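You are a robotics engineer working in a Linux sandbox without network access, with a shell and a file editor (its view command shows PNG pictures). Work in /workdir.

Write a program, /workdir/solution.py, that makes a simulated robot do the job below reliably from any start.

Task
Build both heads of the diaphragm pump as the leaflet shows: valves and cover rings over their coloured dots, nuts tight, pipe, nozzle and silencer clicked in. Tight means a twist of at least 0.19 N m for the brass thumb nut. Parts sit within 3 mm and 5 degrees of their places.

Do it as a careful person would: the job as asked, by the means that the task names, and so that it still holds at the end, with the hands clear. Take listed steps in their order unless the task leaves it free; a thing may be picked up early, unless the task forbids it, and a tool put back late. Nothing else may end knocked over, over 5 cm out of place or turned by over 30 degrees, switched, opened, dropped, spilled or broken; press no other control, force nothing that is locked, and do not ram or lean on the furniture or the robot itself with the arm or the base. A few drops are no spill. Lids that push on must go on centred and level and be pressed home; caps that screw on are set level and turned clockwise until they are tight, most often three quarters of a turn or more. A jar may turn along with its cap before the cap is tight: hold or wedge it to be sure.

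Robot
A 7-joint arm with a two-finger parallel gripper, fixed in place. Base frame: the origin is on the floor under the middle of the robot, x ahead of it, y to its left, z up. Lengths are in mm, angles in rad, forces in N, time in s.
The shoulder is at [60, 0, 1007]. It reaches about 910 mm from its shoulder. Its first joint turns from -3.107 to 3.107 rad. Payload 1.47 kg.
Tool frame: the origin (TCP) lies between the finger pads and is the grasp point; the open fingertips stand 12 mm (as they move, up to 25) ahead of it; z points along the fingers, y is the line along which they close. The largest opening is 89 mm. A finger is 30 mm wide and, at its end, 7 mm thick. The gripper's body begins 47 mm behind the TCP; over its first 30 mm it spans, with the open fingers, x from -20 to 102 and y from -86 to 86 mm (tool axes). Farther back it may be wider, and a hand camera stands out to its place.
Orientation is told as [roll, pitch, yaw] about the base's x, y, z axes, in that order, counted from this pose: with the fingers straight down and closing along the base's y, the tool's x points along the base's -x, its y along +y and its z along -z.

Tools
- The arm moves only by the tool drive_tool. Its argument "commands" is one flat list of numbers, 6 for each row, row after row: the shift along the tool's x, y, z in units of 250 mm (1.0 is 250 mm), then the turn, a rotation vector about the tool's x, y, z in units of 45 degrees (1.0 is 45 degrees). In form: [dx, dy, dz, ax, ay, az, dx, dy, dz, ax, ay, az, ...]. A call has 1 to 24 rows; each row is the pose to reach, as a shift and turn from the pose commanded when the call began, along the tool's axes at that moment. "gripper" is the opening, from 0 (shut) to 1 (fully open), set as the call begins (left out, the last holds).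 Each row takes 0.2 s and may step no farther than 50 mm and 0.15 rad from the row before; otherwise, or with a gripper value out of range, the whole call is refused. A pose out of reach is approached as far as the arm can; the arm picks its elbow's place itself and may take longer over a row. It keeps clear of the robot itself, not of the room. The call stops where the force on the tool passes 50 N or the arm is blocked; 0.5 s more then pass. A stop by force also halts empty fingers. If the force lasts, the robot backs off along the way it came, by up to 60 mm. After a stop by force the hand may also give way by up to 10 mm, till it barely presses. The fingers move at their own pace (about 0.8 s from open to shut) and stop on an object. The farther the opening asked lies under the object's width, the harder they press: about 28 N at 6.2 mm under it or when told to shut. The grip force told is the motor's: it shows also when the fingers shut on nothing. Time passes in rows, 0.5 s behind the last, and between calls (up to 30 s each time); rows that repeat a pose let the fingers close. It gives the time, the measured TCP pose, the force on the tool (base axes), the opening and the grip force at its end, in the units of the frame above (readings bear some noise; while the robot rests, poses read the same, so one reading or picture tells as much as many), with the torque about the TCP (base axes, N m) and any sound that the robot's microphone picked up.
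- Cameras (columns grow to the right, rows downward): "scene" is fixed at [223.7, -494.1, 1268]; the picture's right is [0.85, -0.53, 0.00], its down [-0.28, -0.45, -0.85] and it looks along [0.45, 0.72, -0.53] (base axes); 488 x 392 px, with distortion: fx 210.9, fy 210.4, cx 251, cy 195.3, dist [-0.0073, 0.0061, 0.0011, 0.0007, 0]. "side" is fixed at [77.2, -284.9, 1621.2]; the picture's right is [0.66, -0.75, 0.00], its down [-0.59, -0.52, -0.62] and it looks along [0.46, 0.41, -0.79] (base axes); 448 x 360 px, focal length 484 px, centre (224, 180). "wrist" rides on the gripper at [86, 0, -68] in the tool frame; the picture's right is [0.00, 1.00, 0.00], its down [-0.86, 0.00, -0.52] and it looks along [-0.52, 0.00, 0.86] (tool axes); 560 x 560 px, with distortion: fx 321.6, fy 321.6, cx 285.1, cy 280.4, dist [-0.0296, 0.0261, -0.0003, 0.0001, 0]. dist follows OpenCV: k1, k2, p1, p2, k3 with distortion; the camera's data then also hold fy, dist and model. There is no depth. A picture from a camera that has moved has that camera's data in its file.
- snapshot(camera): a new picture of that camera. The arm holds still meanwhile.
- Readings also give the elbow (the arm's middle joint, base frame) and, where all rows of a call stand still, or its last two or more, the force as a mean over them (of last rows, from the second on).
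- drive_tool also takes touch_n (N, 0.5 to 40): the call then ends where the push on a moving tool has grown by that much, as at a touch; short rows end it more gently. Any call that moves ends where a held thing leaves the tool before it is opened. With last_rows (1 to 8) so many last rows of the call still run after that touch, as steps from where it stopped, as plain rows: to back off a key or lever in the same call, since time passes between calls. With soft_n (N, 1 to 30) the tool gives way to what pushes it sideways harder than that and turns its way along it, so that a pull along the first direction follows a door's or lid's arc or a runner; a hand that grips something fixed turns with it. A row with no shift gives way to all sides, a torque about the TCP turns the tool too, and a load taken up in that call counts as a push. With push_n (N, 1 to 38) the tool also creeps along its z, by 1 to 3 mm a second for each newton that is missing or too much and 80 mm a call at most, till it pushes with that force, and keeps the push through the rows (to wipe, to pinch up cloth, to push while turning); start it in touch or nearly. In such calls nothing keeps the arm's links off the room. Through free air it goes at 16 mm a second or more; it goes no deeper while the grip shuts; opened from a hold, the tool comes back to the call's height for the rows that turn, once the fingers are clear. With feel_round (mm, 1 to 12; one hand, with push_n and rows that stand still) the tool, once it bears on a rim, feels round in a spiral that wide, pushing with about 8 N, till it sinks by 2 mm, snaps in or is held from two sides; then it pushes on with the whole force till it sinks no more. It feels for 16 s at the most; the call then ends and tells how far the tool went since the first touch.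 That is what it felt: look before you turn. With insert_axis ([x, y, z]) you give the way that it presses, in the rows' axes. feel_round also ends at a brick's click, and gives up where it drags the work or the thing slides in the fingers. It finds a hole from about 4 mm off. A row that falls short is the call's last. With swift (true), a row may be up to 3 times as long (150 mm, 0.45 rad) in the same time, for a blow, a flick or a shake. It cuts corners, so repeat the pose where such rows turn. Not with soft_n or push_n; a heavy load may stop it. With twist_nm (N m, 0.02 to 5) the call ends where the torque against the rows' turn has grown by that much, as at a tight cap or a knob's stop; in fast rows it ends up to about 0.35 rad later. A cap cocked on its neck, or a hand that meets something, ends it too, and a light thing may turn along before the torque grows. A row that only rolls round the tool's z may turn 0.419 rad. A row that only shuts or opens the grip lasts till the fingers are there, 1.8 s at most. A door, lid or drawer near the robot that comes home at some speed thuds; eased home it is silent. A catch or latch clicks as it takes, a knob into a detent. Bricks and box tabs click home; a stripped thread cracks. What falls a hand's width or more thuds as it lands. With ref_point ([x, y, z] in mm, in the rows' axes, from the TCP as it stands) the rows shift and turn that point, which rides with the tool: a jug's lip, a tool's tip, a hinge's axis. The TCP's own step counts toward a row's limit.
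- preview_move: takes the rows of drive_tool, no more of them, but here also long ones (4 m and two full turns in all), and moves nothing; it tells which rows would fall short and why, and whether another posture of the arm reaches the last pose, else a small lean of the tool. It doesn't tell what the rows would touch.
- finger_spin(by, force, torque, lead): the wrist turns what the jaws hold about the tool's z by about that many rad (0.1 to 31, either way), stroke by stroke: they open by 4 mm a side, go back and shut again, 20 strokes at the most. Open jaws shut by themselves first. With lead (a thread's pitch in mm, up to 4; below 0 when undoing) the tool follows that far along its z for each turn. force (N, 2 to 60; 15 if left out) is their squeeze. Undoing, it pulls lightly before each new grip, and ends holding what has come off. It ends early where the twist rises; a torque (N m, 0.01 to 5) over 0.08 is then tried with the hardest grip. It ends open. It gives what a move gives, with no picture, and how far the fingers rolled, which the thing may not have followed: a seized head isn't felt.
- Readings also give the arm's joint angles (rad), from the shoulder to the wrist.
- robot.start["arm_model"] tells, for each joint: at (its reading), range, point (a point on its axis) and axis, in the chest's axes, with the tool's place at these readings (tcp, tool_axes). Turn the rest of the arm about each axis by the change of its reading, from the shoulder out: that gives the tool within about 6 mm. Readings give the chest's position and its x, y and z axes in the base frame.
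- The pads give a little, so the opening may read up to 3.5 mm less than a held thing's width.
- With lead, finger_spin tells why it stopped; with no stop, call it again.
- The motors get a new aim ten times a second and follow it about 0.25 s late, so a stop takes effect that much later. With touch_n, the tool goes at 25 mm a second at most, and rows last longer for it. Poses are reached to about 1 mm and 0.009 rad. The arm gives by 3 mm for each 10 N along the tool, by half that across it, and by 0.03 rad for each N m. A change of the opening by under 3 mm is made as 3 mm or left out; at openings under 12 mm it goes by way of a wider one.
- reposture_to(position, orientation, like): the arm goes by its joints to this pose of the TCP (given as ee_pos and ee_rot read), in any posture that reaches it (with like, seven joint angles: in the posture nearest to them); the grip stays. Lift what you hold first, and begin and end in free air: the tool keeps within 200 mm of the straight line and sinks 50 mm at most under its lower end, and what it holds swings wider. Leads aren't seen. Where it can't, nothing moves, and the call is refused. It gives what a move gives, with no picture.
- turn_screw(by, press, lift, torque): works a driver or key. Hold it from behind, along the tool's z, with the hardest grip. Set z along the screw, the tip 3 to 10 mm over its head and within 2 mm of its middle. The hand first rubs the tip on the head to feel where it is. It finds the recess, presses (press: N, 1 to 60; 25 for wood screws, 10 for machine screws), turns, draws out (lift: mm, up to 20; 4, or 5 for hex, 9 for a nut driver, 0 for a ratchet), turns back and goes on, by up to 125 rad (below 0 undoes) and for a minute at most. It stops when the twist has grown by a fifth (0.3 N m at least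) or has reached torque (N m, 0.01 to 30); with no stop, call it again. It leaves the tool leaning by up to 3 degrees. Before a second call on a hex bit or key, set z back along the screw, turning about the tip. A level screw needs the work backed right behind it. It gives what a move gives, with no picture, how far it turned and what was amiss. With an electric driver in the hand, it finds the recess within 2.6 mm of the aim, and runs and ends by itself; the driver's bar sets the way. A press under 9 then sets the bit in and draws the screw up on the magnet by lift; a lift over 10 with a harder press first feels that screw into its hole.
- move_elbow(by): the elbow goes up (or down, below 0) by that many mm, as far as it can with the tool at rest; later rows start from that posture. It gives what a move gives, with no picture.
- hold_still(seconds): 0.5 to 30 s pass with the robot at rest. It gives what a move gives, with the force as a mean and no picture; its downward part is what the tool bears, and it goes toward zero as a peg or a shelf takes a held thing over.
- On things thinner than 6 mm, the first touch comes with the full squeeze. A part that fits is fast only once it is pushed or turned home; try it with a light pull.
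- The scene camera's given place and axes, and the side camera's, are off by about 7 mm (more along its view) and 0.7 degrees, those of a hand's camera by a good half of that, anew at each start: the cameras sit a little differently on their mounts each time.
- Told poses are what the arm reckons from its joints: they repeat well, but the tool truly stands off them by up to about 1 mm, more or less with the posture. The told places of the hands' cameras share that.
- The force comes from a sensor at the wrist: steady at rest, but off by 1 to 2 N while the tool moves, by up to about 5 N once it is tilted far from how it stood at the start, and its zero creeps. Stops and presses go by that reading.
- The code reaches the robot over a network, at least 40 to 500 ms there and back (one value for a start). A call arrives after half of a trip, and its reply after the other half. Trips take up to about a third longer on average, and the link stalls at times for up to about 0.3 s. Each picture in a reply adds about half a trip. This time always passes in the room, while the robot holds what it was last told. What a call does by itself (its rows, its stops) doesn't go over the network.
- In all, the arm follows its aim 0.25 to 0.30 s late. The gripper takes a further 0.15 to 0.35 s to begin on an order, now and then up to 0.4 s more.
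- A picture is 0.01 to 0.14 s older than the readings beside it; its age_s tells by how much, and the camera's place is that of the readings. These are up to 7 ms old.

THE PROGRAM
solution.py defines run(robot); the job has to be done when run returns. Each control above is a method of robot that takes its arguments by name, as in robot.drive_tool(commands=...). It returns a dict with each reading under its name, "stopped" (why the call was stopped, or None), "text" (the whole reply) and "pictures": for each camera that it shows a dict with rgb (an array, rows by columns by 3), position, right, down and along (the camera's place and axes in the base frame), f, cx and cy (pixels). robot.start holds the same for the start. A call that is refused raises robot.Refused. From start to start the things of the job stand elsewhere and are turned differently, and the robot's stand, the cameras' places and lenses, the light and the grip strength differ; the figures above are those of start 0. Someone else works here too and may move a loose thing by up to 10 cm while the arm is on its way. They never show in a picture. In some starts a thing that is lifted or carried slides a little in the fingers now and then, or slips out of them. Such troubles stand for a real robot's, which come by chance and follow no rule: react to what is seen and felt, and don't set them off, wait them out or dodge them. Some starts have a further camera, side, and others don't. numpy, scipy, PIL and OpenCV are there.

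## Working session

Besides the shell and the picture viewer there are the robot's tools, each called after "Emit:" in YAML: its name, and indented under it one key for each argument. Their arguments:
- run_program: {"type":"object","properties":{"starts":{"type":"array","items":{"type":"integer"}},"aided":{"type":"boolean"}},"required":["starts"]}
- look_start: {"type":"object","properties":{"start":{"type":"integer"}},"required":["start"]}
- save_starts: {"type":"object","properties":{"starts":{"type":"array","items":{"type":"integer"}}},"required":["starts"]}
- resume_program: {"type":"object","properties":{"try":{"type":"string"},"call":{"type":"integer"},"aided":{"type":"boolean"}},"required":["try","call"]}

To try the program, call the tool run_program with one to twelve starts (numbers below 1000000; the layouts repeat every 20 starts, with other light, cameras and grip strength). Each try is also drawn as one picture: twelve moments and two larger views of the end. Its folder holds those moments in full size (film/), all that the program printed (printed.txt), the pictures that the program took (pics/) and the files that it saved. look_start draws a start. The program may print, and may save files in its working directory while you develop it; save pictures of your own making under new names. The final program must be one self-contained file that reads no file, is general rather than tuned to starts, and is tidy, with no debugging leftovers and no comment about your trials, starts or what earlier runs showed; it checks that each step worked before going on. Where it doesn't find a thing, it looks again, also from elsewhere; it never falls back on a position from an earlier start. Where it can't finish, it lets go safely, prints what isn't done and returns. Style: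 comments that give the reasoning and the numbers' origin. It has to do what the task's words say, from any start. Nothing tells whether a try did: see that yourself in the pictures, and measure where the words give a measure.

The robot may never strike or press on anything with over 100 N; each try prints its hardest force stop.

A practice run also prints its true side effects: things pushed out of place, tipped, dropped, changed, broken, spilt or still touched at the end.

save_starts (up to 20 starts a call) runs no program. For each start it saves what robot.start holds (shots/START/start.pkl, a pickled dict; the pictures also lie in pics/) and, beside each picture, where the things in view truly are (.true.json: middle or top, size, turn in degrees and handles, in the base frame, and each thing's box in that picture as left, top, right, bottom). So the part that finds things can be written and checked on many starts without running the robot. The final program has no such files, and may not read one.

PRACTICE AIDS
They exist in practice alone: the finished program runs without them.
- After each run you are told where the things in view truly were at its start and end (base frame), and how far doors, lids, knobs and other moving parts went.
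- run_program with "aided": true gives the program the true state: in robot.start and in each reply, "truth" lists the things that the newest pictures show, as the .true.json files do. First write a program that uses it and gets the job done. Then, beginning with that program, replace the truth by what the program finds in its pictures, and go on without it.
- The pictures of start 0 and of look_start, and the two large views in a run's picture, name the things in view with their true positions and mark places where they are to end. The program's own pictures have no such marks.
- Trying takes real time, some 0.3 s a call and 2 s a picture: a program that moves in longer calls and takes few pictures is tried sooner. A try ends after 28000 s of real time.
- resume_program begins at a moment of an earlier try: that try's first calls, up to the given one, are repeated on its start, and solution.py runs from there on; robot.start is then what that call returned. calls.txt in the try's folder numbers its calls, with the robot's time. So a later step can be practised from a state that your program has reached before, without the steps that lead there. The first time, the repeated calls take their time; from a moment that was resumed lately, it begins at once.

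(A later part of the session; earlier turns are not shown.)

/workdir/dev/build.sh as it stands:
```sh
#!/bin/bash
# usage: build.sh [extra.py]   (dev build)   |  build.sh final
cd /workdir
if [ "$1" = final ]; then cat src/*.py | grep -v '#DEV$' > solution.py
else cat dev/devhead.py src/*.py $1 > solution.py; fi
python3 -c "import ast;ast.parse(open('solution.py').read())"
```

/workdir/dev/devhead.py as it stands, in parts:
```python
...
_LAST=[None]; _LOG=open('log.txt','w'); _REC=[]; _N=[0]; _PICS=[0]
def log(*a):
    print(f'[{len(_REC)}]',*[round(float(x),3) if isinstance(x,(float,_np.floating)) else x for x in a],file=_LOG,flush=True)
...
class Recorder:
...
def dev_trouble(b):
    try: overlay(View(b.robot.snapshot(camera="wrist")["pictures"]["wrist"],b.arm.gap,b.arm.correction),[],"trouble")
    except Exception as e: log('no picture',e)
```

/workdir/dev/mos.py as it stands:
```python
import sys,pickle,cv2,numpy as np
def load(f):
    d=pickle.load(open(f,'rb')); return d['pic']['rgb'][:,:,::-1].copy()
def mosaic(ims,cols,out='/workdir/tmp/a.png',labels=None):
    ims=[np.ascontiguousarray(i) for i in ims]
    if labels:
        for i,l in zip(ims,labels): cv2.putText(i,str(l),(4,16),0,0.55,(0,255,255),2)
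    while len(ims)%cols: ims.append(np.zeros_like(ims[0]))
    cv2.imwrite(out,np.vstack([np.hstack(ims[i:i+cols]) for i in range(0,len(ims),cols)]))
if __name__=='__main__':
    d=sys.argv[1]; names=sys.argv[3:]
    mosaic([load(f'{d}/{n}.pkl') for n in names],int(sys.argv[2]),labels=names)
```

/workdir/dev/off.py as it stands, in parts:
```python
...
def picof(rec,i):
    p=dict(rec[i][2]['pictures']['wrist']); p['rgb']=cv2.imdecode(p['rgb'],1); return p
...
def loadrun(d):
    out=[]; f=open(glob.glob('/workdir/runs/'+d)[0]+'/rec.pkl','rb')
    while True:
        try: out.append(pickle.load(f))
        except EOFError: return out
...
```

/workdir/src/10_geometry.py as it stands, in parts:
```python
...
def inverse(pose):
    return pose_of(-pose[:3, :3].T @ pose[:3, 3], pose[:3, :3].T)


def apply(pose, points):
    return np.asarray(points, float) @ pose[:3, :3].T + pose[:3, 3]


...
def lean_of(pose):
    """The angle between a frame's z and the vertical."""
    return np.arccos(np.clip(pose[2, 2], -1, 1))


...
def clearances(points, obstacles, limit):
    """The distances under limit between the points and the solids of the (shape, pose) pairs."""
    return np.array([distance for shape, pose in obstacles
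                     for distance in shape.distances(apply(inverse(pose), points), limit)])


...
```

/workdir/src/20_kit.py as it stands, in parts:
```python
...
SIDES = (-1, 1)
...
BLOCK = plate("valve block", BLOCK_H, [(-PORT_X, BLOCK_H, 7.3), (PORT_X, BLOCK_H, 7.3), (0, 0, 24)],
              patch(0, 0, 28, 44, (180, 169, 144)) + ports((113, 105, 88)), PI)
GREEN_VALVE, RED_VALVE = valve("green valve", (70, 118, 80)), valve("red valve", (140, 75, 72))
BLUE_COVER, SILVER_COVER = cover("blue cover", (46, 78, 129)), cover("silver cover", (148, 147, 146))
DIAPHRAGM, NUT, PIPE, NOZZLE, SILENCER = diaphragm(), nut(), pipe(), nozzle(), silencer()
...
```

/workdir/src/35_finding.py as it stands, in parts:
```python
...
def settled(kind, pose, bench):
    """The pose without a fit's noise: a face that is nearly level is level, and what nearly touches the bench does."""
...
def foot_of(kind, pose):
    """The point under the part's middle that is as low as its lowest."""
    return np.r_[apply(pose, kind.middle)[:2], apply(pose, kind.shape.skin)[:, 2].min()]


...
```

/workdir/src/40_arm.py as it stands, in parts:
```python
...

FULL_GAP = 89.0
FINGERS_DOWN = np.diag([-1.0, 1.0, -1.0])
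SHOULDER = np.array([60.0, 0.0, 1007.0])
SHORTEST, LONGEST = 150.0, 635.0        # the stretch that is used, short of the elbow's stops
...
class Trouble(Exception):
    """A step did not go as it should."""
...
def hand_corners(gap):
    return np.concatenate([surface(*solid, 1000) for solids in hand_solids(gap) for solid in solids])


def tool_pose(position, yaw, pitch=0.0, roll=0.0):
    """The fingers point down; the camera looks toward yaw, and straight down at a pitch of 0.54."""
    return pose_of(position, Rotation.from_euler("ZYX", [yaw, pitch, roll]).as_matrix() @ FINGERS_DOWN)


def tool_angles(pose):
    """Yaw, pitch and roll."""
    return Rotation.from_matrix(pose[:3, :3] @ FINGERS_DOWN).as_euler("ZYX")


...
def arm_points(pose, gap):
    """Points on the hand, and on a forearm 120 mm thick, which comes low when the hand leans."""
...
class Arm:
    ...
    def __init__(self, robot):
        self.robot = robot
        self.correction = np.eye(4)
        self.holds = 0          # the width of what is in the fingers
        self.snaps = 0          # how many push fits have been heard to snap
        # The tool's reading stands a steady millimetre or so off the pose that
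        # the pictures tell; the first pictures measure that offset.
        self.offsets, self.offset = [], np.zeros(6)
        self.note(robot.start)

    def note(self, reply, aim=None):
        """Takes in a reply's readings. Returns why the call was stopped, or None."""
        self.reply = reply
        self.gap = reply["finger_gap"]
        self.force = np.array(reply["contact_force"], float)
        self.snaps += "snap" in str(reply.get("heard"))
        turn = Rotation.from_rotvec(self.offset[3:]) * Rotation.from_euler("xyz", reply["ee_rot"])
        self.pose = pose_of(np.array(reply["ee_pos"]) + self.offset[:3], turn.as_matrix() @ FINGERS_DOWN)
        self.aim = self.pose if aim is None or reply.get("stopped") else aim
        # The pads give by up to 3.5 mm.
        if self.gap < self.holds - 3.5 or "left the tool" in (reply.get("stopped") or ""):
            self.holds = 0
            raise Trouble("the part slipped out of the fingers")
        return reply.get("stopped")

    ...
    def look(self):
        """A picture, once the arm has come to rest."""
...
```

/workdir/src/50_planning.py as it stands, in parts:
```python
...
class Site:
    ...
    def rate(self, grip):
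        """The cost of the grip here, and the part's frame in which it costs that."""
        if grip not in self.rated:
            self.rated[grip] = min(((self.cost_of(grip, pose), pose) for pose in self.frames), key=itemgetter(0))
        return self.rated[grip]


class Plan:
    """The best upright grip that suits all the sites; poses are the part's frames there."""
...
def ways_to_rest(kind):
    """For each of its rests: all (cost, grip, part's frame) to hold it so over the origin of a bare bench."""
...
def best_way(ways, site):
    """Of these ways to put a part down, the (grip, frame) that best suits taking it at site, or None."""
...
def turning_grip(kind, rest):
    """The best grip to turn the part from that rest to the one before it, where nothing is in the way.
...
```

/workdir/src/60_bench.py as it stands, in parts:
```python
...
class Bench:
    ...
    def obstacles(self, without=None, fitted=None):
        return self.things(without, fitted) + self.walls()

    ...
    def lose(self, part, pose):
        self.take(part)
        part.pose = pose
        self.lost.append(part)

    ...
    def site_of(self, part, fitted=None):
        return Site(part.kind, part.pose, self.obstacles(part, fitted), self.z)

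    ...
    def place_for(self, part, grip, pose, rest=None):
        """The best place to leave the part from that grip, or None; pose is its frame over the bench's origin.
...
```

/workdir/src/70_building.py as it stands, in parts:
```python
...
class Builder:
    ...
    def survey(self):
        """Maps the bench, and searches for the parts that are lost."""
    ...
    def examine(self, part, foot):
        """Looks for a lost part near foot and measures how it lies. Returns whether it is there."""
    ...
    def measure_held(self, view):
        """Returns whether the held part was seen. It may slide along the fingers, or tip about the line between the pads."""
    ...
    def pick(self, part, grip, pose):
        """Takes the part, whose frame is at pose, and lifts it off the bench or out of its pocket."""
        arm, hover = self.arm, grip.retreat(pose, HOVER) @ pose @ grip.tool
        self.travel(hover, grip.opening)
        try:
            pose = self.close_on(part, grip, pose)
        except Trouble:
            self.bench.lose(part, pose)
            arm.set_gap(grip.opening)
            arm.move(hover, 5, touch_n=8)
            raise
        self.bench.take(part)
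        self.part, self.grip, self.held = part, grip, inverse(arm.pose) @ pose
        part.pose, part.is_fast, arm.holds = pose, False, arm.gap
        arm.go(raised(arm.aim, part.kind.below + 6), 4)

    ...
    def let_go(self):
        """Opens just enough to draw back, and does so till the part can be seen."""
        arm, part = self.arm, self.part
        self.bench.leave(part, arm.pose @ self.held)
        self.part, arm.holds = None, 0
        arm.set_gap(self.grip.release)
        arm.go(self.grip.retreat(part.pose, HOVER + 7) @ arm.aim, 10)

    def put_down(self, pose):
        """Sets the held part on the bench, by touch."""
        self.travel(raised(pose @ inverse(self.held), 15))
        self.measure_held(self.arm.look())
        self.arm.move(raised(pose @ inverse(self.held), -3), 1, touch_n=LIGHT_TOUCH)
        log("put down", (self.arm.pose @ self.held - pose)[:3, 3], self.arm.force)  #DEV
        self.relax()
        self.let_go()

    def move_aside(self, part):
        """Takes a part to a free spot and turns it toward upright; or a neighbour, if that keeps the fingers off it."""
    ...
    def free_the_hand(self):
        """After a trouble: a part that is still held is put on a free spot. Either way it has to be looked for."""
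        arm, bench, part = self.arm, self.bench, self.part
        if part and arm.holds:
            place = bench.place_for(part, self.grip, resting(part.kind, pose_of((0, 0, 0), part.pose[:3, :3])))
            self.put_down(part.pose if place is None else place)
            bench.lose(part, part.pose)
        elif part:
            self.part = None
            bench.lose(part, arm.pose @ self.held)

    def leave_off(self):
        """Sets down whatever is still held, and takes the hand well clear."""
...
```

```bash
cd /workdir && python3 - <<'E'
def sub(f,a,b,n=1):
    s=open(f).read(); assert s.count(a)>=1,(f,a); open(f,'w').write(s.replace(a,b,n))
f='src/40_arm.py'
sub(f,'''        self.holds = 0          # the width of what is in the fingers
''','''        self.holds = False      # whether a part should be in the fingers
''')
sub(f,'''        # The pads give by up to 3.5 mm.
        if self.gap < self.holds - 3.5 or "left the tool" in (reply.get("stopped") or ""):
            self.holds = 0
''','''        if self.holds and (self.gap < EMPTY_GAP or "left the tool" in (reply.get("stopped") or "")):
            self.holds = False
''')
sub(f,'''FULL_GAP = 89.0
''','''FULL_GAP = 89.0
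EMPTY_GAP = 7.0                         # wider than a stud, narrower than any part
''')
f='src/70_building.py'
sub(f,'pose, False, arm.gap','pose, False, True')
sub(f,'self.part, arm.holds = None, 0','self.part, arm.holds = None, False')
sub(f,'''        if part and arm.holds:
            place''','''        if not part:
            return
        arm.holds = False
        arm.note(self.robot.hold_still(seconds=1.5), arm.aim)
        if arm.gap > EMPTY_GAP:
            arm.holds = True
            place''')
sub(f,'''        elif part:
            self.part = None''','''        else:
            self.part = None''')
sub(f,'''        self.measure_held(self.arm.look())
''','''        self.measure_held(self.arm.look())
        self.free_force = self.arm.force
''')
E
cat dev/truth.py; python3 - <<'E'
import json,glob
for s in range(20):
    T={}
    for f in glob.glob(f'/workdir/shots/{s}/pics/*.true.json'):
        t=json.load(open(f)); t=t if isinstance(t,list) else t.get('things',t)
        for u in t:
            if 'crank' in u['name'] or 'pump' in u['name']: T[u['name']]=u['centre']
    print(s,T)
E
```

```text
import json,glob,numpy as np
def truth(s):
    T={}
    for f in glob.glob(f'/workdir/shots/{s}/pics/*.true.json'):
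        for t in json.load(open(f))['things']:
            T[(t['name'],tuple(t['centre']))]=t
    return list(T.values())
def world(s,G):
    frame=G['frame']; out=[]
    for t in truth(s%20):
        n=t['name']; x,y,_=t['centre']; p=frame(x,y,720,np.radians(t['yaw']))
        if 'pump' in n: out.append(('case',p@frame(0,-50)))
        elif 'pipe' in n: out.append(('tray',p@frame(-21,27)))
        elif 'diaph' in n: continue
        else: out.append(({'cream':'block','blue':'blue','silver':'silver','green':'green','red':'red','brass':'nut'}[n.split()[0]],p))
    return out
0 {'pump crankcase': [574.0, 88.0, 784.0]}
1 {'pump crankcase': [461.0, -58.0, 784.0]}
2 {'pump crankcase': [539.0, -12.0, 784.0]}
3 {'pump crankcase': [560.0, 13.0, 784.0]}
4 {'pump crankcase': [500.0, 50.0, 784.0]}
5 {'pump crankcase': [600.0, 65.0, 784.0]}
6 {'pump crankcase': [602.0, -78.0, 784.0]}
7 {'pump crankcase': [595.0, 77.0, 784.0]}
8 {'pump crankcase': [436.0, 60.0, 784.0]}
9 {'pump crankcase': [450.0, 65.0, 784.0]}
10 {'pump crankcase': [554.0, -16.0, 784.0]}
11 {'pump crankcase': [654.0, -40.0, 784.0]}
12 {'pump crankcase': [580.0, 37.0, 784.0]}
13 {'pump crankcase': [534.0, -80.0, 784.0]}
14 {'pump crankcase': [553.0, -93.0, 784.0]}
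15 {'pump crankcase': [595.0, -41.0, 784.0]}
16 {'pump crankcase': [552.0, 10.0, 784.0]}
17 {'pump crankcase': [600.0, -100.0, 784.0]}
18 {'pump crankcase': [671.0, 311.0, 784.0]}
19 {'pump crankcase': [603.0, -78.0, 784.0]}
```

```bash
cd /workdir && cat > dev/x_lay.py <<'E'

NAMES={DIAPHRAGM:'diaphragm',BLOCK:'block',GREEN_VALVE:'green check',RED_VALVE:'red check',BLUE_COVER:'blue head',SILVER_COVER:'silver head',NUT:'nut',PIPE:'pipe',NOZZLE:'nozzle',SILENCER:'silencer'}
JOBS={(574,88):[GREEN_VALVE,NUT],(560,13):[NOZZLE,SILENCER],(436,60):[PIPE,DIAPHRAGM],(603,-78):[BLUE_COVER,BLOCK]}
def run(robot):
    robot=Recorder(robot); b=Builder(robot); arm,bench=b.arm,b.bench
    b.survey()
    mid=apply(bench.case,(0,50,0))[:2]
    kinds=JOBS[min(JOBS,key=lambda k:np.linalg.norm(mid-k))]
    def tell(part):
        c=apply(part.pose,part.kind.middle)
        tt=[u for u in _LAST[0].get('truth',[]) if NAMES[part.kind] in u['name']]
        if tt:
            t=min(tt,key=lambda u:np.linalg.norm(np.array(u['centre'])-c)); log('TRUTH',part.kind.name,np.array(t['centre'])-c,t.get('tilt'),np.degrees(lean_of(part.pose)))
    for kind in kinds:
        part=min((p for p in bench.loose if p.kind is kind),key=lambda p:Plan([bench.site_of(p)]).cost)
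        try:
            for rest in range(1,len(kind.rests)):
                t0=_time.time()
                source=bench.site_of(part)
                grip,pose=best_way(ways_to_rest(kind)[rest],source) or (None,None)
                if not grip and rest==1:
                    b.move_aside(part); source=bench.site_of(part)
                    grip,pose=best_way(ways_to_rest(kind)[rest],source) or (None,None)
                if not grip: log('NOTE no way to lay',kind.name,rest); break
                end=bench.place_for(part,grip,pose,rest)
                if end is None: log('NOTE no place',kind.name,rest); break
                start=source.rate(grip)[1]
                log('LAY',kind.name,rest,grip.width,[np.degrees(tool_angles(q@grip.tool)).round() for q in (start,end)],_time.time()-t0)
                b.pick(part,grip,start); b.put_down(end)
                bench.lose(part,settled(kind,part.pose,bench.z))
                if not b.examine(part,foot_of(kind,part.pose)): raise Trouble('not there')
                tell(part)
            for _ in range(4):
                if part.is_upright: break
                b.move_aside(part); tell(part)
        except (Trouble,robot.Refused) as e:
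            log('TROUBLE',e); dev_trouble(b)
            try: b.free_the_hand(); b.survey()
            except (Trouble,robot.Refused) as e: log('TROUBLE',e)
    b.leave_off()
E
dev/build.sh dev/x_lay.py
```

```text
(no output)
```

Emit:
run_program:
  starts: [100,103,108,119]
  aided: true

```text
start 100: the program ran to its end; ended at 233 s after 135 calls; force stops 0; side effects: none; picture: runs/019_start100/film.png
truly, at the start (base frame, mm): pump crankcase middle [574.0, 88.0, 784.0], turned -117.0 degrees; black diaphragm middle [592.0, 447.0, 736.0], turned -79.0 degrees; cream valve block middle [450.0, -75.0, 732.0], turned -90.0 degrees; green check valve middle [694.0, 314.0, 730.0], turned -173.0 degrees; red check valve middle [681.0, 260.0, 730.0], turned 150.0 degrees; blue head cover middle [630.0, -175.0, 734.0], turned -85.0 degrees; black diaphragm middle [603.0, 384.0, 736.0], turned -79.0 degrees; cream valve block middle [491.0, -172.0, 732.0], turned -17.0 degrees; green check valve middle [386.0, 187.0, 730.0], turned 161.0 degrees; red check valve middle [470.0, 352.0, 730.0], turned 2.0 degrees; silver head cover middle [580.0, -75.0, 734.0], turned -90.0 degrees; brass thumb nut middle [379.0, 10.0, 727.0], turned -87.0 degrees; brass thumb nut middle [495.0, 534.0, 727.0], turned 54.0 degrees; brass thumb nut middle [468.0, 289.0, 727.0], turned 30.0 degrees; brass thumb nut middle [745.0, 449.0, 727.0], turned 21.0 degrees; copper bridge pipe middle [553.0, 355.0, 751.0], turned -79.0 degrees
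truly, at the end (base frame, mm): pump crankcase middle [574.0, 88.0, 784.0], turned -117.0 degrees; black diaphragm middle [592.0, 447.0, 736.0], turned -79.0 degrees; cream valve block middle [450.0, -75.0, 732.0], turned -90.0 degrees; green check valve middle [694.0, 314.0, 730.0], turned -173.0 degrees; red check valve middle [681.0, 260.0, 730.0], turned 150.0 degrees; blue head cover middle [630.0, -175.0, 734.0], turned -85.0 degrees; black diaphragm middle [603.0, 384.0, 736.0], turned -79.0 degrees; cream valve block middle [491.0, -172.0, 732.0], turned -17.0 degrees; green check valve middle [400.0, 131.0, 730.0], turned 164.0 degrees; red check valve middle [470.0, 352.0, 730.0], turned 2.0 degrees; silver head cover middle [580.0, -75.0, 734.0], turned -90.0 degrees; brass thumb nut middle [379.0, 10.0, 727.0], turned -87.0 degrees; brass thumb nut middle [495.0, 534.0, 727.0], turned 54.0 degrees; brass thumb nut middle [468.0, 289.0, 727.0], turned 30.0 degrees; brass thumb nut middle [745.0, 449.0, 727.0], turned 21.0 degrees; copper bridge pipe middle [553.0, 355.0, 751.0], turned -79.0 degrees

start 103: the program ran to its end; ended at 925 s after 571 calls; force stops 0; side effects: none; picture: runs/019_start103/film.png
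truly, at the start (base frame, mm): pump crankcase middle [560.0, 13.0, 784.0], turned -90.0 degrees; black diaphragm middle [561.0, 365.0, 736.0], turned -90.0 degrees; cream valve block middle [394.0, 68.0, 732.0], turned 152.0 degrees; green check valve middle [391.0, 228.0, 730.0], turned -106.0 degrees; red check valve middle [433.0, 249.0, 730.0], turned -25.0 degrees; blue head cover middle [470.0, -244.0, 734.0], turned -95.0 degrees; black diaphragm middle [560.0, 301.0, 736.0], turned -90.0 degrees; cream valve block middle [418.0, -133.0, 732.0], turned -72.0 degrees; green check valve middle [640.0, 206.0, 730.0], turned -163.0 degrees; red check valve middle [744.0, 346.0, 730.0], turned 86.0 degrees; silver head cover middle [549.0, -149.0, 734.0], turned -78.0 degrees; brass thumb nut middle [453.0, 158.0, 727.0], turned -122.0 degrees; brass thumb nut middle [541.0, 442.0, 727.0], turned 24.0 degrees; brass thumb nut middle [339.0, 389.0, 727.0], turned -138.0 degrees; brass thumb nut middle [541.0, 166.0, 727.0], turned -79.0 degrees; copper bridge pipe middle [505.0, 282.0, 751.0], turned -90.0 degrees
truly, at the end (base frame, mm): pump crankcase middle [560.0, 13.0, 784.0], turned -90.0 degrees; black diaphragm middle [561.0, 365.0, 736.0], turned -90.0 degrees; cream valve block middle [394.0, 68.0, 732.0], turned 152.0 degrees; green check valve middle [391.0, 228.0, 730.0], turned -106.0 degrees; red check valve middle [433.0, 249.0, 730.0], turned -25.0 degrees; blue head cover middle [470.0, -244.0, 734.0], turned -95.0 degrees; black diaphragm middle [560.0, 301.0, 736.0], turned -90.0 degrees; cream valve block middle [418.0, -133.0, 732.0], turned -72.0 degrees; green check valve middle [640.0, 206.0, 730.0], turned -163.0 degrees; red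 check valve middle [744.0, 346.0, 730.0], turned 86.0 degrees; silver head cover middle [549.0, -149.0, 734.0], turned -78.0 degrees; brass thumb nut middle [453.0, 158.0, 727.0], turned -122.0 degrees; brass thumb nut middle [541.0, 442.0, 727.0], turned 24.0 degrees; brass thumb nut middle [339.0, 389.0, 727.0], turned -138.0 degrees; brass thumb nut middle [541.0, 166.0, 727.0], turned -79.0 degrees; copper bridge pipe middle [505.0, 282.0, 751.0], turned -90.0 degrees

start 108: the program ran to its end; ended at 469 s after 268 calls; force stops 0; side effects: none; picture: runs/019_start108/film.png
truly, at the start (base frame, mm): pump crankcase middle [436.0, 60.0, 784.0], turned -4.0 degrees; black diaphragm middle [501.0, 397.0, 736.0], turned -87.0 degrees; cream valve block middle [355.0, -92.0, 732.0], turned 89.0 degrees; green check valve middle [334.0, 195.0, 730.0], turned -33.0 degrees; red check valve middle [379.0, 277.0, 730.0], turned 180.0 degrees; blue head cover middle [638.0, -221.0, 734.0], turned -80.0 degrees; black diaphragm middle [505.0, 333.0, 736.0], turned -87.0 degrees; cream valve block middle [401.0, -221.0, 732.0], turned -5.0 degrees; green check valve middle [596.0, 209.0, 730.0], turned -122.0 degrees; red check valve middle [629.0, 109.0, 730.0], turned -170.0 degrees; silver head cover middle [493.0, -104.0, 734.0], turned -117.0 degrees; brass thumb nut middle [350.0, 237.0, 727.0], turned 118.0 degrees; brass thumb nut middle [514.0, 200.0, 727.0], turned -58.0 degrees; brass thumb nut middle [378.0, 334.0, 727.0], turned 61.0 degrees; brass thumb nut middle [366.0, 393.0, 727.0], turned -28.0 degrees; copper bridge pipe middle [451.0, 311.0, 751.0], turned -87.0 degrees
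truly, at the end (base frame, mm): pump crankcase middle [436.0, 60.0, 784.0], turned -4.0 degrees; black diaphragm middle [501.0, 396.0, 736.0], turned -87.0 degrees; cream valve block middle [355.0, -92.0, 732.0], turned 89.0 degrees; green check valve middle [334.0, 195.0, 730.0], turned -33.0 degrees; red check valve middle [379.0, 277.0, 730.0], turned 180.0 degrees; blue head cover middle [638.0, -221.0, 734.0], turned -80.0 degrees; black diaphragm middle [623.0, -122.0, 731.0], turned 6.0 degrees; cream valve block middle [401.0, -221.0, 732.0], turned -5.0 degrees; green check valve middle [596.0, 209.0, 730.0], turned -122.0 degrees; red check valve middle [629.0, 109.0, 730.0], turned -170.0 degrees; silver head cover middle [493.0, -104.0, 734.0], turned -117.0 degrees; brass thumb nut middle [350.0, 237.0, 727.0], turned 118.0 degrees; brass thumb nut middle [514.0, 200.0, 727.0], turned -58.0 degrees; brass thumb nut middle [378.0, 334.0, 727.0], turned 61.0 degrees; brass thumb nut middle [366.0, 393.0, 727.0], turned -28.0 degrees; copper bridge pipe middle [621.0, -42.0, 747.0], turned -180.0 degrees

start 119: the program ran to its end; ended at 349 s after 199 calls; force stops 0; side effects: none; picture: runs/019_start119/film.png
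truly, at the start (base frame, mm): pump crankcase middle [603.0, -78.0, 784.0], turned -88.0 degrees; black diaphragm middle [628.0, 208.0, 736.0], turned -97.0 degrees; cream valve block middle [443.0, -320.0, 732.0], turned -67.0 degrees; green check valve middle [482.0, 88.0, 730.0], turned 163.0 degrees; red check valve middle [388.0, 60.0, 730.0], turned -118.0 degrees; blue head cover middle [580.0, -320.0, 734.0], turned -117.0 degrees; black diaphragm middle [621.0, 144.0, 736.0], turned -97.0 degrees; cream valve block middle [419.0, -134.0, 732.0], turned 23.0 degrees; green check valve middle [484.0, 165.0, 730.0], turned -152.0 degrees; red check valve middle [577.0, 288.0, 730.0], turned -75.0 degrees; silver head cover middle [524.0, -217.0, 734.0], turned -96.0 degrees; brass thumb nut middle [397.0, 282.0, 727.0], turned 32.0 degrees; brass thumb nut middle [411.0, -35.0, 727.0], turned 42.0 degrees; brass thumb nut middle [456.0, 19.0, 727.0], turned 0.0 degrees; brass thumb nut middle [451.0, 239.0, 727.0], turned 25.0 degrees; copper bridge pipe middle [564.0, 132.0, 751.0], turned -97.0 degrees
truly, at the end (base frame, mm): pump crankcase middle [603.0, -78.0, 784.0], turned -88.0 degrees; black diaphragm middle [628.0, 208.0, 736.0], turned -97.0 degrees; cream valve block middle [461.0, -300.0, 764.0], turned 157.0 degrees; green check valve middle [482.0, 88.0, 730.0], turned 163.0 degrees; red check valve middle [388.0, 60.0, 730.0], turned -118.0 degrees; blue head cover middle [641.0, -240.0, 734.0], turned -113.0 degrees; black diaphragm middle [621.0, 144.0, 736.0], turned -97.0 degrees; cream valve block middle [419.0, -134.0, 732.0], turned 23.0 degrees; green check valve middle [484.0, 165.0, 730.0], turned -152.0 degrees; red check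 valve middle [577.0, 288.0, 730.0], turned -75.0 degrees; silver head cover middle [524.0, -217.0, 734.0], turned -96.0 degrees; brass thumb nut middle [397.0, 282.0, 727.0], turned 32.0 degrees; brass thumb nut middle [411.0, -35.0, 727.0], turned 42.0 degrees; brass thumb nut middle [456.0, 19.0, 727.0], turned 0.0 degrees; brass thumb nut middle [451.0, 239.0, 727.0], turned 25.0 degrees; copper bridge pipe middle [564.0, 132.0, 751.0], turned -97.0 degrees
```

```bash
cd /workdir; for f in runs/019_*/log.txt; do echo $f; grep -v -e '   drive' -e '   swing' -e '    offset' -e candidate -e '  find ' -e '] map' -e 'case?' -e leaflet -e '   check' $f | cut -c1-190; done
```

```text
runs/019_start100/log.txt
[53] calibrated [-3.78  3.32 -1.19] [528.99 111.92 720.16] -116.307 0.885
[53] LAY green valve 1 14 [array([-150.,  -28.,    0.]), array([135.,  62.,  -0.])] 2.573
[62] seen green valve [ 2.69  3.07  0.   -0.    0.    0.  ] 0.076 185 grip [ 1.57 -0.48  0.  ] 26
[64] TROUBLE the green valve is no longer where it was seen
[93]    likely green valve [(0.74, [400.0, 132.0, 720.0]), (0.3, [384.0, 188.0, 720.0]), (0.1, [610.0, 326.0, 771.0]), (0.05, [620.0, 100.0, 798.0]), (0.04, [574.0, 98.0, 798.0])]
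[133]    located green valve [(array([400.22, 132.67, 731.12]), 1, 0.84, 943), (array([400.23, 132.7 , 730.09]), 179, 0.71, 846)]
[133] EXAMINED green valve [400.   132.   720.16] [400.22 132.67 729.96] 0.0 0.837 943 5 True
[133] NOTE no place thumb nut 1
runs/019_start103/log.txt
[53] calibrated [-3.1   3.38 -1.42] [509.1   12.18 720.49] -90.34 0.864
[53] LAY nozzle 1 12 [array([135., -45.,   0.]), array([157.,  55.,  -0.])] 7.004
[64] seen nozzle [-0.41  1.11 -0.    0.   -0.    0.  ] 0.699 103 grip [ 1.57 -0.78  0.  ] 24
[69] gripped [-0.04  0.34 -0.01  0.   -0.    0.  ] 0.714 11.9 [ 0.  -0.2  0.2]
[71] closed [ 0.27 -0.12  0.   -0.    0.    0.  ] 0.838
[90] in hand [-0.49  0.24  0.03] [-0.05 -0.66  0.06] 0.789 116
[91] put down [-0.66  0.51 -0.8 ] [-0.2 -0.1  0. ]
[137]    located nozzle [(array([421.5 , 381.72, 730.29]), 89, 0.75, 884), (array([422.41, 380.71, 730.6 ]), 83, 0.43, 883)]
[137] EXAMINED nozzle [419.34 380.53 720.49] [421.5  381.72 730.49] 90.0 0.745 884 5 True
[137]    aside plan 0 11.151 0.507 12 [array([-23., -38.,   0.]), array([112.,  52.,   0.])]
[137] ASIDE nozzle [431.09 377.57] [640. 120.] [90.  0.]
[151] seen nozzle [ 0.14  0.92  0.    0.    0.   -0.29] 0.734 132 grip [1.57 0.9  0.  ] 24
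[156] gripped [-0.18 -0.32  0.18  0.    0.    0.51] 0.724 11.9 [ 0.  -0.4 -0.3]
[158] closed [ 0.23 -0.01  0.    0.   -0.   -0.3 ] 0.65
[189] in hand [ 1.15 -0.12  0.22] [ 0.02  1.91 -0.02] 0.719 57
[190] put down [0.21 0.14 0.57] [-0.1 -0.1  0.1]
[239]    located nozzle [(array([639.69, 121.04, 744.03]), 0, 0.77, 801), (array([638.57, 121.85, 741.84]), 179, 0.36, 812)]
[239] EXAMINED nozzle [640.16 120.24 720.49] [639.69 121.04 743.54] 0.0 0.772 801 5 True
[239] LAY silencer 1 21.6 [array([-75., -39.,   0.]), array([135.,  51.,  -0.])] 25.93
[253] seen silencer [ 0.7   2.56 -0.    0.    0.    0.  ] 0.555 121 grip [ 1.57 -0.68  0.  ] 34
[258] gripped [ 0.24 -1.6  -0.08  0.   -0.    0.  ] 0.791 21.6 [ 0.1  0.  -0.4]
[260] closed [ 0.69 -0.34  0.    0.    0.   -0.  ] 0.857
[277] in hand [ 0.19  0.08 -0.53] [-0.01  0.11  0.  ] 0.769 158
[278] put down [-0.68  0.7  -0.12] [ 0.3 -0.1 -0.3]
[324]    located silencer [(array([398.11, 320.27, 731.49]), 90, 0.81, 1035), (array([396.8 , 322.01, 730.19]), 96, 0.48, 1043)]
[324] EXAMINED silencer [399.31 320.69 720.49] [398.11 320.27 731.08] 90.0 0.808 1035 5 True
[324] LAY silencer 2 21.6 [array([141., -23., -16.]), array([113.,  66.,   0.])] 2.752
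[332] seen silencer [-0.02 -0.36  0.    0.    0.   -0.08] 0.786 211 grip [-1.57 -1.16 -3.14] 34
[337] gripped [-0.21 -0.96  0.88  0.    0.   -0.05] 0.738 21.6 [ 0.7  0.1 -0.4]
[339] closed [ 0.19  0.11  0.   -0.   -0.   -0.31] 0.627
[356] in hand [ 0.11 -0.08 -1.19] [-0.01  1.15 -0.13] 0.646 182
[357] put down [-0.67  1.07  3.74] [ 0.1 -0.5  0.1]
[404]    located silencer [(array([399.22, 320.32, 749.66]), 180, 0.71, 1051), (array([399.1 , 320.05, 746.68]), 4, 0.42, 801)]
[404] EXAMINED silencer [399.38 321.03 724.23] [399.22 320.32 748.04] 180.0 0.707 1051 5 True
[404]    aside plan 1 9.413 0.666 21.6 [array([-109.,  -42.,    0.]), array([-67.,  48.,   0.])]
[404] ASIDE silencer [399.22 320.32] [405.72 306.19] [180.  90.]
[416] seen silencer [-0.    5.76  0.   -0.   -0.   -0.  ] 0.696 213 grip [-1.57  0.74  3.14] 34
[421] gripped [-0.02 -1.57  0.31  0.   -0.   -0.  ] 0.654 21.9 [ 0.7 -0.2 -1.1]
[423] closed [-0.54  0.39  0.   -0.   -0.   -0.  ] 0.503
[442] in hand [-0.12  0.09  0.02] [-0.01 -2.5  -0.01] 0.613 174
[443] put down [-0.06 -0.05 -0.72] [ 0.8 -0.3  0.1]
[485]    located silencer [(array([399.9 , 320.31, 731.56]), 90, 0.77, 1031), (array([399.46, 321.81, 730.74]), 97, 0.44, 1053)]
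[485] EXAMINED silencer [399.93 319.94 720.49] [399.9  320.31 731.08] 90.0 0.768 1031 5 True
[485]    aside plan 0 9.863 0.458 21.6 [array([-67., -38.,   0.]), array([135.,  52.,   0.])]
[485] ASIDE silencer [405.67 306.52] [400. 320.] [90.  0.]
[498] seen silencer [ 0.13  2.45  0.    0.   -0.   -0.21] 0.829 128 grip [1.57 0.9  0.  ] 34
[503] gripped [-0.   -1.2   0.88  0.   -0.    0.07] 0.835 21.6 [ 0.4 -0.4 -0.9]
[505] closed [-0.13 -0.33 -0.    0.    0.   -0.74] 0.758
[522] in hand [ 0.61 -0.13  1.71] [ 0.02  1.81 -0.01] 0.816 96
[523] put down [ 0.03  0.31 -0.95] [-0.1  0.  -0.3]
[569]    located silencer [(array([398.64, 321.28, 748.62]), 0, 0.76, 813), (array([398.99, 321.13, 751.54]), 178, 0.36, 1049)]
[569] EXAMINED silencer [399.96 320.4  720.49] [398.64 321.28 748.04] 0.0 0.757 813 5 True
runs/019_start108/log.txt
[53] calibrated [-5.56  0.99 -7.7 ] [432.73  12.13 720.33] -4.049 0.936
[53]    aside plan 0 0.0 0.016 11.8 [array([-87.,  -0.,   0.]), array([180.,   0.,   0.])]
[53] ASIDE pipe [451.24 312.73] [620. -40.] [0. 0.]
[63] seen pipe [ 1.58 -0.4  -0.   -0.    0.    0.  ] 0.815 177 grip [0. 0. 0.] 24
[68] gripped [ 0.49 -0.02 -1.    0.    0.   -0.01] 0.817 12.1 [-0.2  0.1  0.1]
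[70] closed [ 0.21 -0.32 -0.    0.   -0.   -0.07] 0.805
[86] in hand [ 0.72 -0.05  2.42] [-0.01  0.85  0.06] 0.785 116
[87] put down [ 0.33  0.18 -2.47] [-0.2 -0.2  0.4]
[123]    located pipe [(array([621.36, -39.28, 746.38]), 3, 0.77, 1437), (array([621.33, -38.56, 745.75]), 179, 0.26, 1840)]
[123] EXAMINED pipe [620.29 -39.87 720.33] [621.36 -39.28 745.93] 0.001 0.77 1437 5 True
[123] NOTE no place pipe 1
[123] LAY diaphragm 1 26 [array([-117.,   -9.,    0.]), array([-90.,  60.,  -0.])] 3.119
[131] seen diaphragm [ 0.24  0.53  0.    0.   -0.    0.  ] 0.932 209 grip [ 1.57 -0.15  0.  ] 38
[136] gripped [ 0.03 -0.08  0.03  0.   -0.    0.  ] 0.886 25.7 [0.2 1.1 2.4]
[138] closed [ 0.32 -0.33  0.   -0.   -0.    0.  ] 0.888
[158] in hand [-0.17  0.1   0.11] [-0.   -0.13  0.  ] 0.728 173
[159] put down [-0.01 -0.12  0.11] [-1.   0.7 -0.2]
[201]    located diaphragm [(array([ 500.55, -190.41,  732.06]), 31, 0.77, 1283), (array([ 500.59, -191.84,  734.51]), 149, 0.64, 997)]
[201] EXAMINED diaphragm [ 499.99 -200.12  720.33] [ 500.55 -190.41  732.51] 31.07 0.771 1283 5 True
[201] TRUTH diaphragm [ 0.45 -1.59 -1.51] 31 31.07
[201] NOTE no way to lay diaphragm 2
[201]    aside plan 0 0.0 0.177 26 [array([ 94., -31.,   0.]), array([157.,   0.,   0.])]
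[201] ASIDE diaphragm [ 500.55 -190.51] [ 620. -120.] [31.07  0.  ]
[209] seen diaphragm [-0.32  0.55 -0.   -0.   -0.   -3.24] 0.591 262 grip [1.57 0.   0.  ] 38
[214] gripped [-0.02  2.02 -0.97 -0.    0.    3.53] 0.562 25.7 [-0.2  0.   0. ]
[216] closed [-0.85  0.54 -0.   -0.   -0.   -3.11] 0.8
[225] in hand [-0.84  0.02  0.74] [ 0.02 -1.37 -0.  ] 0.851 165
[226] put down [ 0.37 -0.28 -2.33] [-0.2 -0.1  0.1]
[266]    located diaphragm [(array([ 623.08, -120.65,  732.  ]), 1, 0.8, 1335), (array([ 622.91, -120.56,  735.15]), 178, 0.66, 935)]
[266] EXAMINED diaphragm [ 620.37 -120.29  720.33] [ 623.08 -120.65  732.13] 0.0 0.801 1335 5 True
[266] TRUTH diaphragm [-0.08 -1.35 -1.13] 0 0.0
runs/019_start119/log.txt
[54] calibrated [ 2.66  1.84 -4.39] [552.45 -79.16 720.14] -88.204 0.887
[54]    aside plan 0 0.0 0.022 56 [array([153.,   0.,   0.]), array([157.,   0.,   0.])]
[54] ASIDE blue cover [ 579.22 -319.88] [ 640. -240.] [0. 0.]
[61] seen blue cover [-0.28 -0.58  0.   -0.    0.    0.01] 0.89 365 grip [-1.57  0.    0.  ] 68
[66] gripped [-0.02  0.22  0.63  0.   -0.   -0.01] 0.822 55.9 [-0.5  0.5  0.1]
[68] closed [ 0.07 -0.45 -0.    0.   -0.   -0.29] 0.816
[75] in hand [-0.27  0.01  0.09] [-0.01 -0.39  0.03] 0.8 338
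[76] put down [0.08 0.88 0.71] [-0.1 -0.1 -1.9]
[78] NOTE no way to lay blue cover 1
[78] LAY valve block 1 56 [array([ 23., -26.,  -0.]), array([-113.,   64.,   -0.])] 1.072
[87] seen valve block [ 0.04 -0.16  0.    0.   -0.    0.15] 0.785 253 grip [ 1.57 -0.45  0.  ] 68
[92] gripped [ 0.06 -0.6   0.6   0.    0.   -0.01] 0.656 55.9 [ 0.4 -0.5 -0.4]
[94] closed [ 0.03  0.61  0.    0.   -0.    0.17] 0.632
[122] in hand [-0.31  0.13  0.26] [-0.01  0.36  0.09] 0.59 223
[123] put down [-0.1  -0.2   0.71] [ 2.7 -3.7 -0.5]
[161]    located valve block [(array([ 460.22, -300.43,  764.69]), 90, 0.8, 1284), (array([ 460.16, -300.49,  764.62]), 90, 0.62, 1308)]
[161] EXAMINED valve block [ 459.9  -300.2   720.14] [ 460.22 -300.43  764.14] 90.0 0.801 1284 5 True
[161] TRUTH valve block [ 0.78  0.43 -0.14] 90 90.0
[161] LAY valve block 2 56 [array([68., 48.,  0.]), array([ 23., -42.,  -0.])] 3.87
[168] TROUBLE a move was stopped: stopped in row 4: the force on the tool changed by as much as was asked; the commanded pose now lies on the row's line, as far along as the tool got
```

```bash
cd /workdir && sed -n '/LAY valve block 2/,$p' runs/019_start119/log.txt | cut -c1-220 | head -16; ls runs/019_start119 runs/019_start103 | tr '\n' ' '
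```

```text
[161] LAY valve block 2 56 [array([68., 48.,  0.]), array([ 23., -42.,  -0.])] 3.87
[162]    drive 1 {'gripper': 0.7640449438202247} [ 384.95 -315.09  886.74] [-0.6  -0.   -0.33] [-0.1  0.  -0.2] 67.6 [-0.18  2.33  1.93] 
[163]    swing [ 405.35 -298.58  888.15] [-0.44  0.56  0.02] 67.6 [ 0.13 -0.   -0.13  0.    0.01 -0.01 -0.  ] 284.8 
[164]    swing [ 426.25 -283.48  889.65] [ 0.21 -0.27  0.47] 67.6 [ 0.08  0.01 -0.08 -0.01  0.01  0.   -0.01] 286.1 
[165]    swing [ 446.35 -267.28  890.55] [ 0.07 -0.01  0.32] 67.6 [ 0.04  0.   -0.04  0.    0.01 -0.   -0.  ] 287.3 
[166]    swing [ 466.75 -251.58  890.95] [ 0.22 -0.25 -0.34] 67.6 [ 0.01  0.01 -0.01 -0.01  0.01  0.   -0.  ] 288.4 
[167]    swing [ 486.95 -235.48  892.85] [ 0.18 -0.09  0.51] 67.6 [-0.01  0.01  0.01 -0.01  0.    0.01 -0.  ] 289.7 
[168]    drive 5 {'touch_n': 6.0} [ 487.35 -236.18  828.35] [ 0.58 -0.79 14.78] [-0.9 -0.2  1.7] 67.6 [-0.01  2.04  2.38] stopped in row 4: TOUCH
[168] TROUBLE a move was stopped: stopped in row 4: the force on the tool changed by as much as was asked; the commanded pose now lies on the row's line, as far along as the tool got
[170]    drive 4 {} [ 486.65 -235.08  892.35] [-0.7   1.1   0.26] [-0.2  1.1  0.7] 67.6 [-0.01  2.03  2.28] 
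[171]    swing [ 486.55 -236.08  957.55] [-0.57 -0.27  0.24] 67.6 [ 0.01  0.   -0.01 -0.    0.   -0.   -0.  ] 296.7 
[172]    swing [ 486.75 -235.78 1022.75] [-0.13 -0.33  0.22] 67.6 [ 0.05  0.01 -0.05 -0.01  0.    0.    0.  ] 298.0 
[173]    swing [ 486.15 -235.08 1087.25] [-0.5  0.  -0.5] 67.6 [ 0.11  0.   -0.11  0.    0.01  0.   -0.  ] 299.3 
[174]    drive 1 {'gripper': 0.0} [ 486.35 -234.98 1087.15] [-0.3  0.1 -0.6] [-0.5 -0.2  0. ] 0.0 [-0.11  1.66  1.45] 
[175]    swing [ 137.45  337.72 1087.45] [-0.51 -0.23 -0.3 ] 0.0 [-0.08 -0.    0.07  0.01  0.02 -0.02 -0.02] 304.5 
[177]     offset [-1.03 -0.58  0.96  0.87 -0.35  2.09]
runs/019_start103: calls.txt film film.png log.txt o0137_examined0.jpg o0137_examined1.jpg o0239_examined0.jpg o0239_examined1.jpg o0324_examined0.jpg o0324_examined1.jpg o0404_examined0.jpg o0404_examined1.jpg o0485_examined0.jpg o0485_examined1.jpg o0569_examined0.jpg o0569_examined1.jpg pics printed.txt rec.pkl solution.py  runs/019_start119: calls.txt film film.png log.txt o0161_examined0.jpg o0161_examined1.jpg o0169_trouble.jpg pics printed.txt rec.pkl solution.py 
```

```bash
cd /workdir && cat > dev/t11.py <<'E'
import sys,time; sys.path.insert(0,'/workdir/dev')
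from off import *
for kind in (GREEN_VALVE,NUT,PIPE,NOZZLE,SILENCER,DIAPHRAGM,BLOCK,BLUE_COVER):
    t0=time.time(); W=ways_to_rest(kind)
    print(kind.name,[len(w) for w in W],round(time.time()-t0,1))
    for rest in range(1,len(W)):
        g=turning_grip(kind,rest)
        a=[(round(c,1),np.degrees(tool_angles(p@g.tool)).round()[1:],round(np.degrees(lean_of(p))),round((p@g.tool)[2,3]+np.min(hand_corners(round(g.width))@(p@g.tool)[2,:3]),1)) for r in (rest,rest-1) for c,gg,p in W[r] if gg is g]
        print('  ',rest,g.width,g.opening,g.is_upright,round(g.cost,1),a)
E
python3 dev/t11.py
```

```text
green valve [7264, 2300, 2024] 0.7
   1 14 26 False 11.1 [(np.float64(13.8), array([57., -0.]), 90, np.float64(1.4)), (np.float64(16.4), array([68., -0.]), 101, np.float64(2.4)), (np.float64(12.5), array([-22.,   0.]), 11, np.float64(2.2))]
   2 14 26 False 10.7 [(np.float64(11.4), array([-20.,   0.]), 180, np.float64(1.6)), (np.float64(11.4), array([-20.,  -0.]), 180, np.float64(1.6)), (np.float64(14.1), array([59.,  0.]), 101, np.float64(3.3))]
thumb nut [4678, 7548, 376] 0.6
   1 24.6 37 False 10.8 [(np.float64(12.4), array([51.,  0.]), 90, np.float64(2.1)), (np.float64(15.2), array([62., -0.]), 101, np.float64(1.7)), (np.float64(12.2), array([-28.,   0.]), 11, np.float64(2.3))]
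   2 24.6 37 False 9.9 [(np.float64(13.9), array([66.,  0.]), 180, np.float64(2.2)), (np.float64(13.9), array([66.,  0.]), 180, np.float64(2.2)), (np.float64(11.1), array([-12.,  -0.]), 101, np.float64(3.0))]
pipe [3636, 1440] 0.2
   1 20 32 False 11.2 [(np.float64(15.4), array([67., -0.]), 100, np.float64(2.0)), (np.float64(11.8), array([-33.,   0.]), 0, np.float64(2.3)), (np.float64(11.8), array([-33.,   0.]), 0, np.float64(2.3))]
nozzle [6604, 1278] 0.3
   1 20 32 False 10.0 [(np.float64(14.3), array([67., -0.]), 100, np.float64(1.8)), (np.float64(10.6), array([-33.,   0.]), 0, np.float64(2.3)), (np.float64(10.6), array([-33.,   0.]), 0, np.float64(2.3))]
silencer [7288, 2956, 4320] 0.5
   1 21.6 34 False 9.4 [(np.float64(10.9), array([51.,  0.]), 90, np.float64(2.4)), (np.float64(9.9), array([-39.,   0.]), 0, np.float64(5.0)), (np.float64(9.9), array([-39.,   0.]), 0, np.float64(5.0))]
   2 21.6 34 False 9.4 [(np.float64(10.1), array([-42.,   0.]), 180, np.float64(4.0)), (np.float64(10.1), array([-42.,  -0.]), 180, np.float64(4.0)), (np.float64(10.7), array([48.,  0.]), 90, np.float64(2.2))]
diaphragm [2848, 4114, 744] 0.2
   1 26 38 True 0.0 [(np.float64(4.1), array([69., -0.]), 69, np.float64(8.7)), (np.float64(0.0), array([0., 0.]), 0, np.float64(15.5)), (np.float64(0.0), array([0., 0.]), 0, np.float64(15.5))]
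   2 46 58 False 9.8 [(np.float64(15.1), array([72., -0.]), 180, np.float64(2.4)), (np.float64(15.1), array([72., -0.]), 180, np.float64(2.4)), (np.float64(10.3), array([-39.,  -0.]), 69, np.float64(3.4))]
valve block [3792, 19262, 2820] 0.9
   1 56 68 True 2.7 [(np.float64(5.9), array([64., -0.]), 90, np.float64(23.3)), (np.float64(3.3), array([-26.,   0.]), 0, np.float64(2.0)), (np.float64(3.3), array([-26.,   0.]), 0, np.float64(2.0))]
   2 56 68 False 9.4 [(np.float64(10.2), array([43.,  0.]), 180, np.float64(3.4)), (np.float64(10.2), array([43.,  0.]), 180, np.float64(3.4)), (np.float64(10.3), array([-47.,  -0.]), 90, np.float64(8.2))]
blue cover [5340, 19460, 3492] 0.9
   1 56 68 True 2.7 [(np.float64(5.9), array([64.,  0.]), 90, np.float64(23.3)), (np.float64(3.3), array([-26.,   0.]), 0, np.float64(2.0)), (np.float64(3.3), array([-26.,   0.]), 0, np.float64(2.0))]
   2 56 68 False 9.2 [(np.float64(10.0), array([43.,  0.]), 180, np.float64(3.4)), (np.float64(10.0), array([43.,  0.]), 180, np.float64(3.4)), (np.float64(10.1), array([-47.,  -0.]), 90, np.float64(10.3))]
```

```bash
cd /workdir && ls runs/019_start119/film; cat > dev/replay.py <<'E'
import sys,time; sys.path.insert(0,'/workdir/dev')
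import off
from off import *
off.check_map=lambda b:None
off.DEG=D; off.SKIP_NUTS=True
class Fake:
    class Refused(Exception): pass
    def __init__(s,rec): s.rec=rec; s.i=0; s.start=rec[0][2]
    def __getattr__(s,n):
        def f(**kw):
            s.i+=1; assert s.rec[s.i][0]==n,(s.i,n,s.rec[s.i][0])
            o=dict(s.rec[s.i][2])
            if n=='snapshot': o['pictures']={'wrist':picof(s.rec,s.i)}
            return o
        return f
def surveyed(run):
    b=Builder(Fake(loadrun(run))); b.survey(); return b
E
python3 - <<'E'
import sys; sys.path.insert(0,'/workdir/dev')
from replay import *
b=surveyed('019_start119'); bench=b.bench
for z in (828.35,820,813.6):
    tool=tool_pose((487.3,-236.2,z),np.radians(68),np.radians(48))
    for st in [(s*55,t*35.5,128) for s in SIDES for t in SIDES][:4]:
        p=apply(inverse(tool),apply(bench.case,st))
        if np.linalg.norm(p)<160: print(z,p)
    print(clearances(arm_points(tool,68),bench.obstacles(),14))
E
```

```text
00_0s.png
01_22s.png
02_42s.png
03_61s.png
04_107s.png
05_128s.png
06_144s.png
07_171s.png
08_203s.png
09_241s.png
10_299s.png
11_349s.png
828.35 [-55.79   8.71 -91.55]
828.35 [ -74.96  -56.25 -112.84]
[10.46]
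820 [-49.59   8.71 -97.13]
820 [ -68.76  -56.25 -118.42]
[6.97]
813.6 [ -44.83    8.71 -101.42]
813.6 [ -64.    -56.25 -122.71]
[4.91]
```

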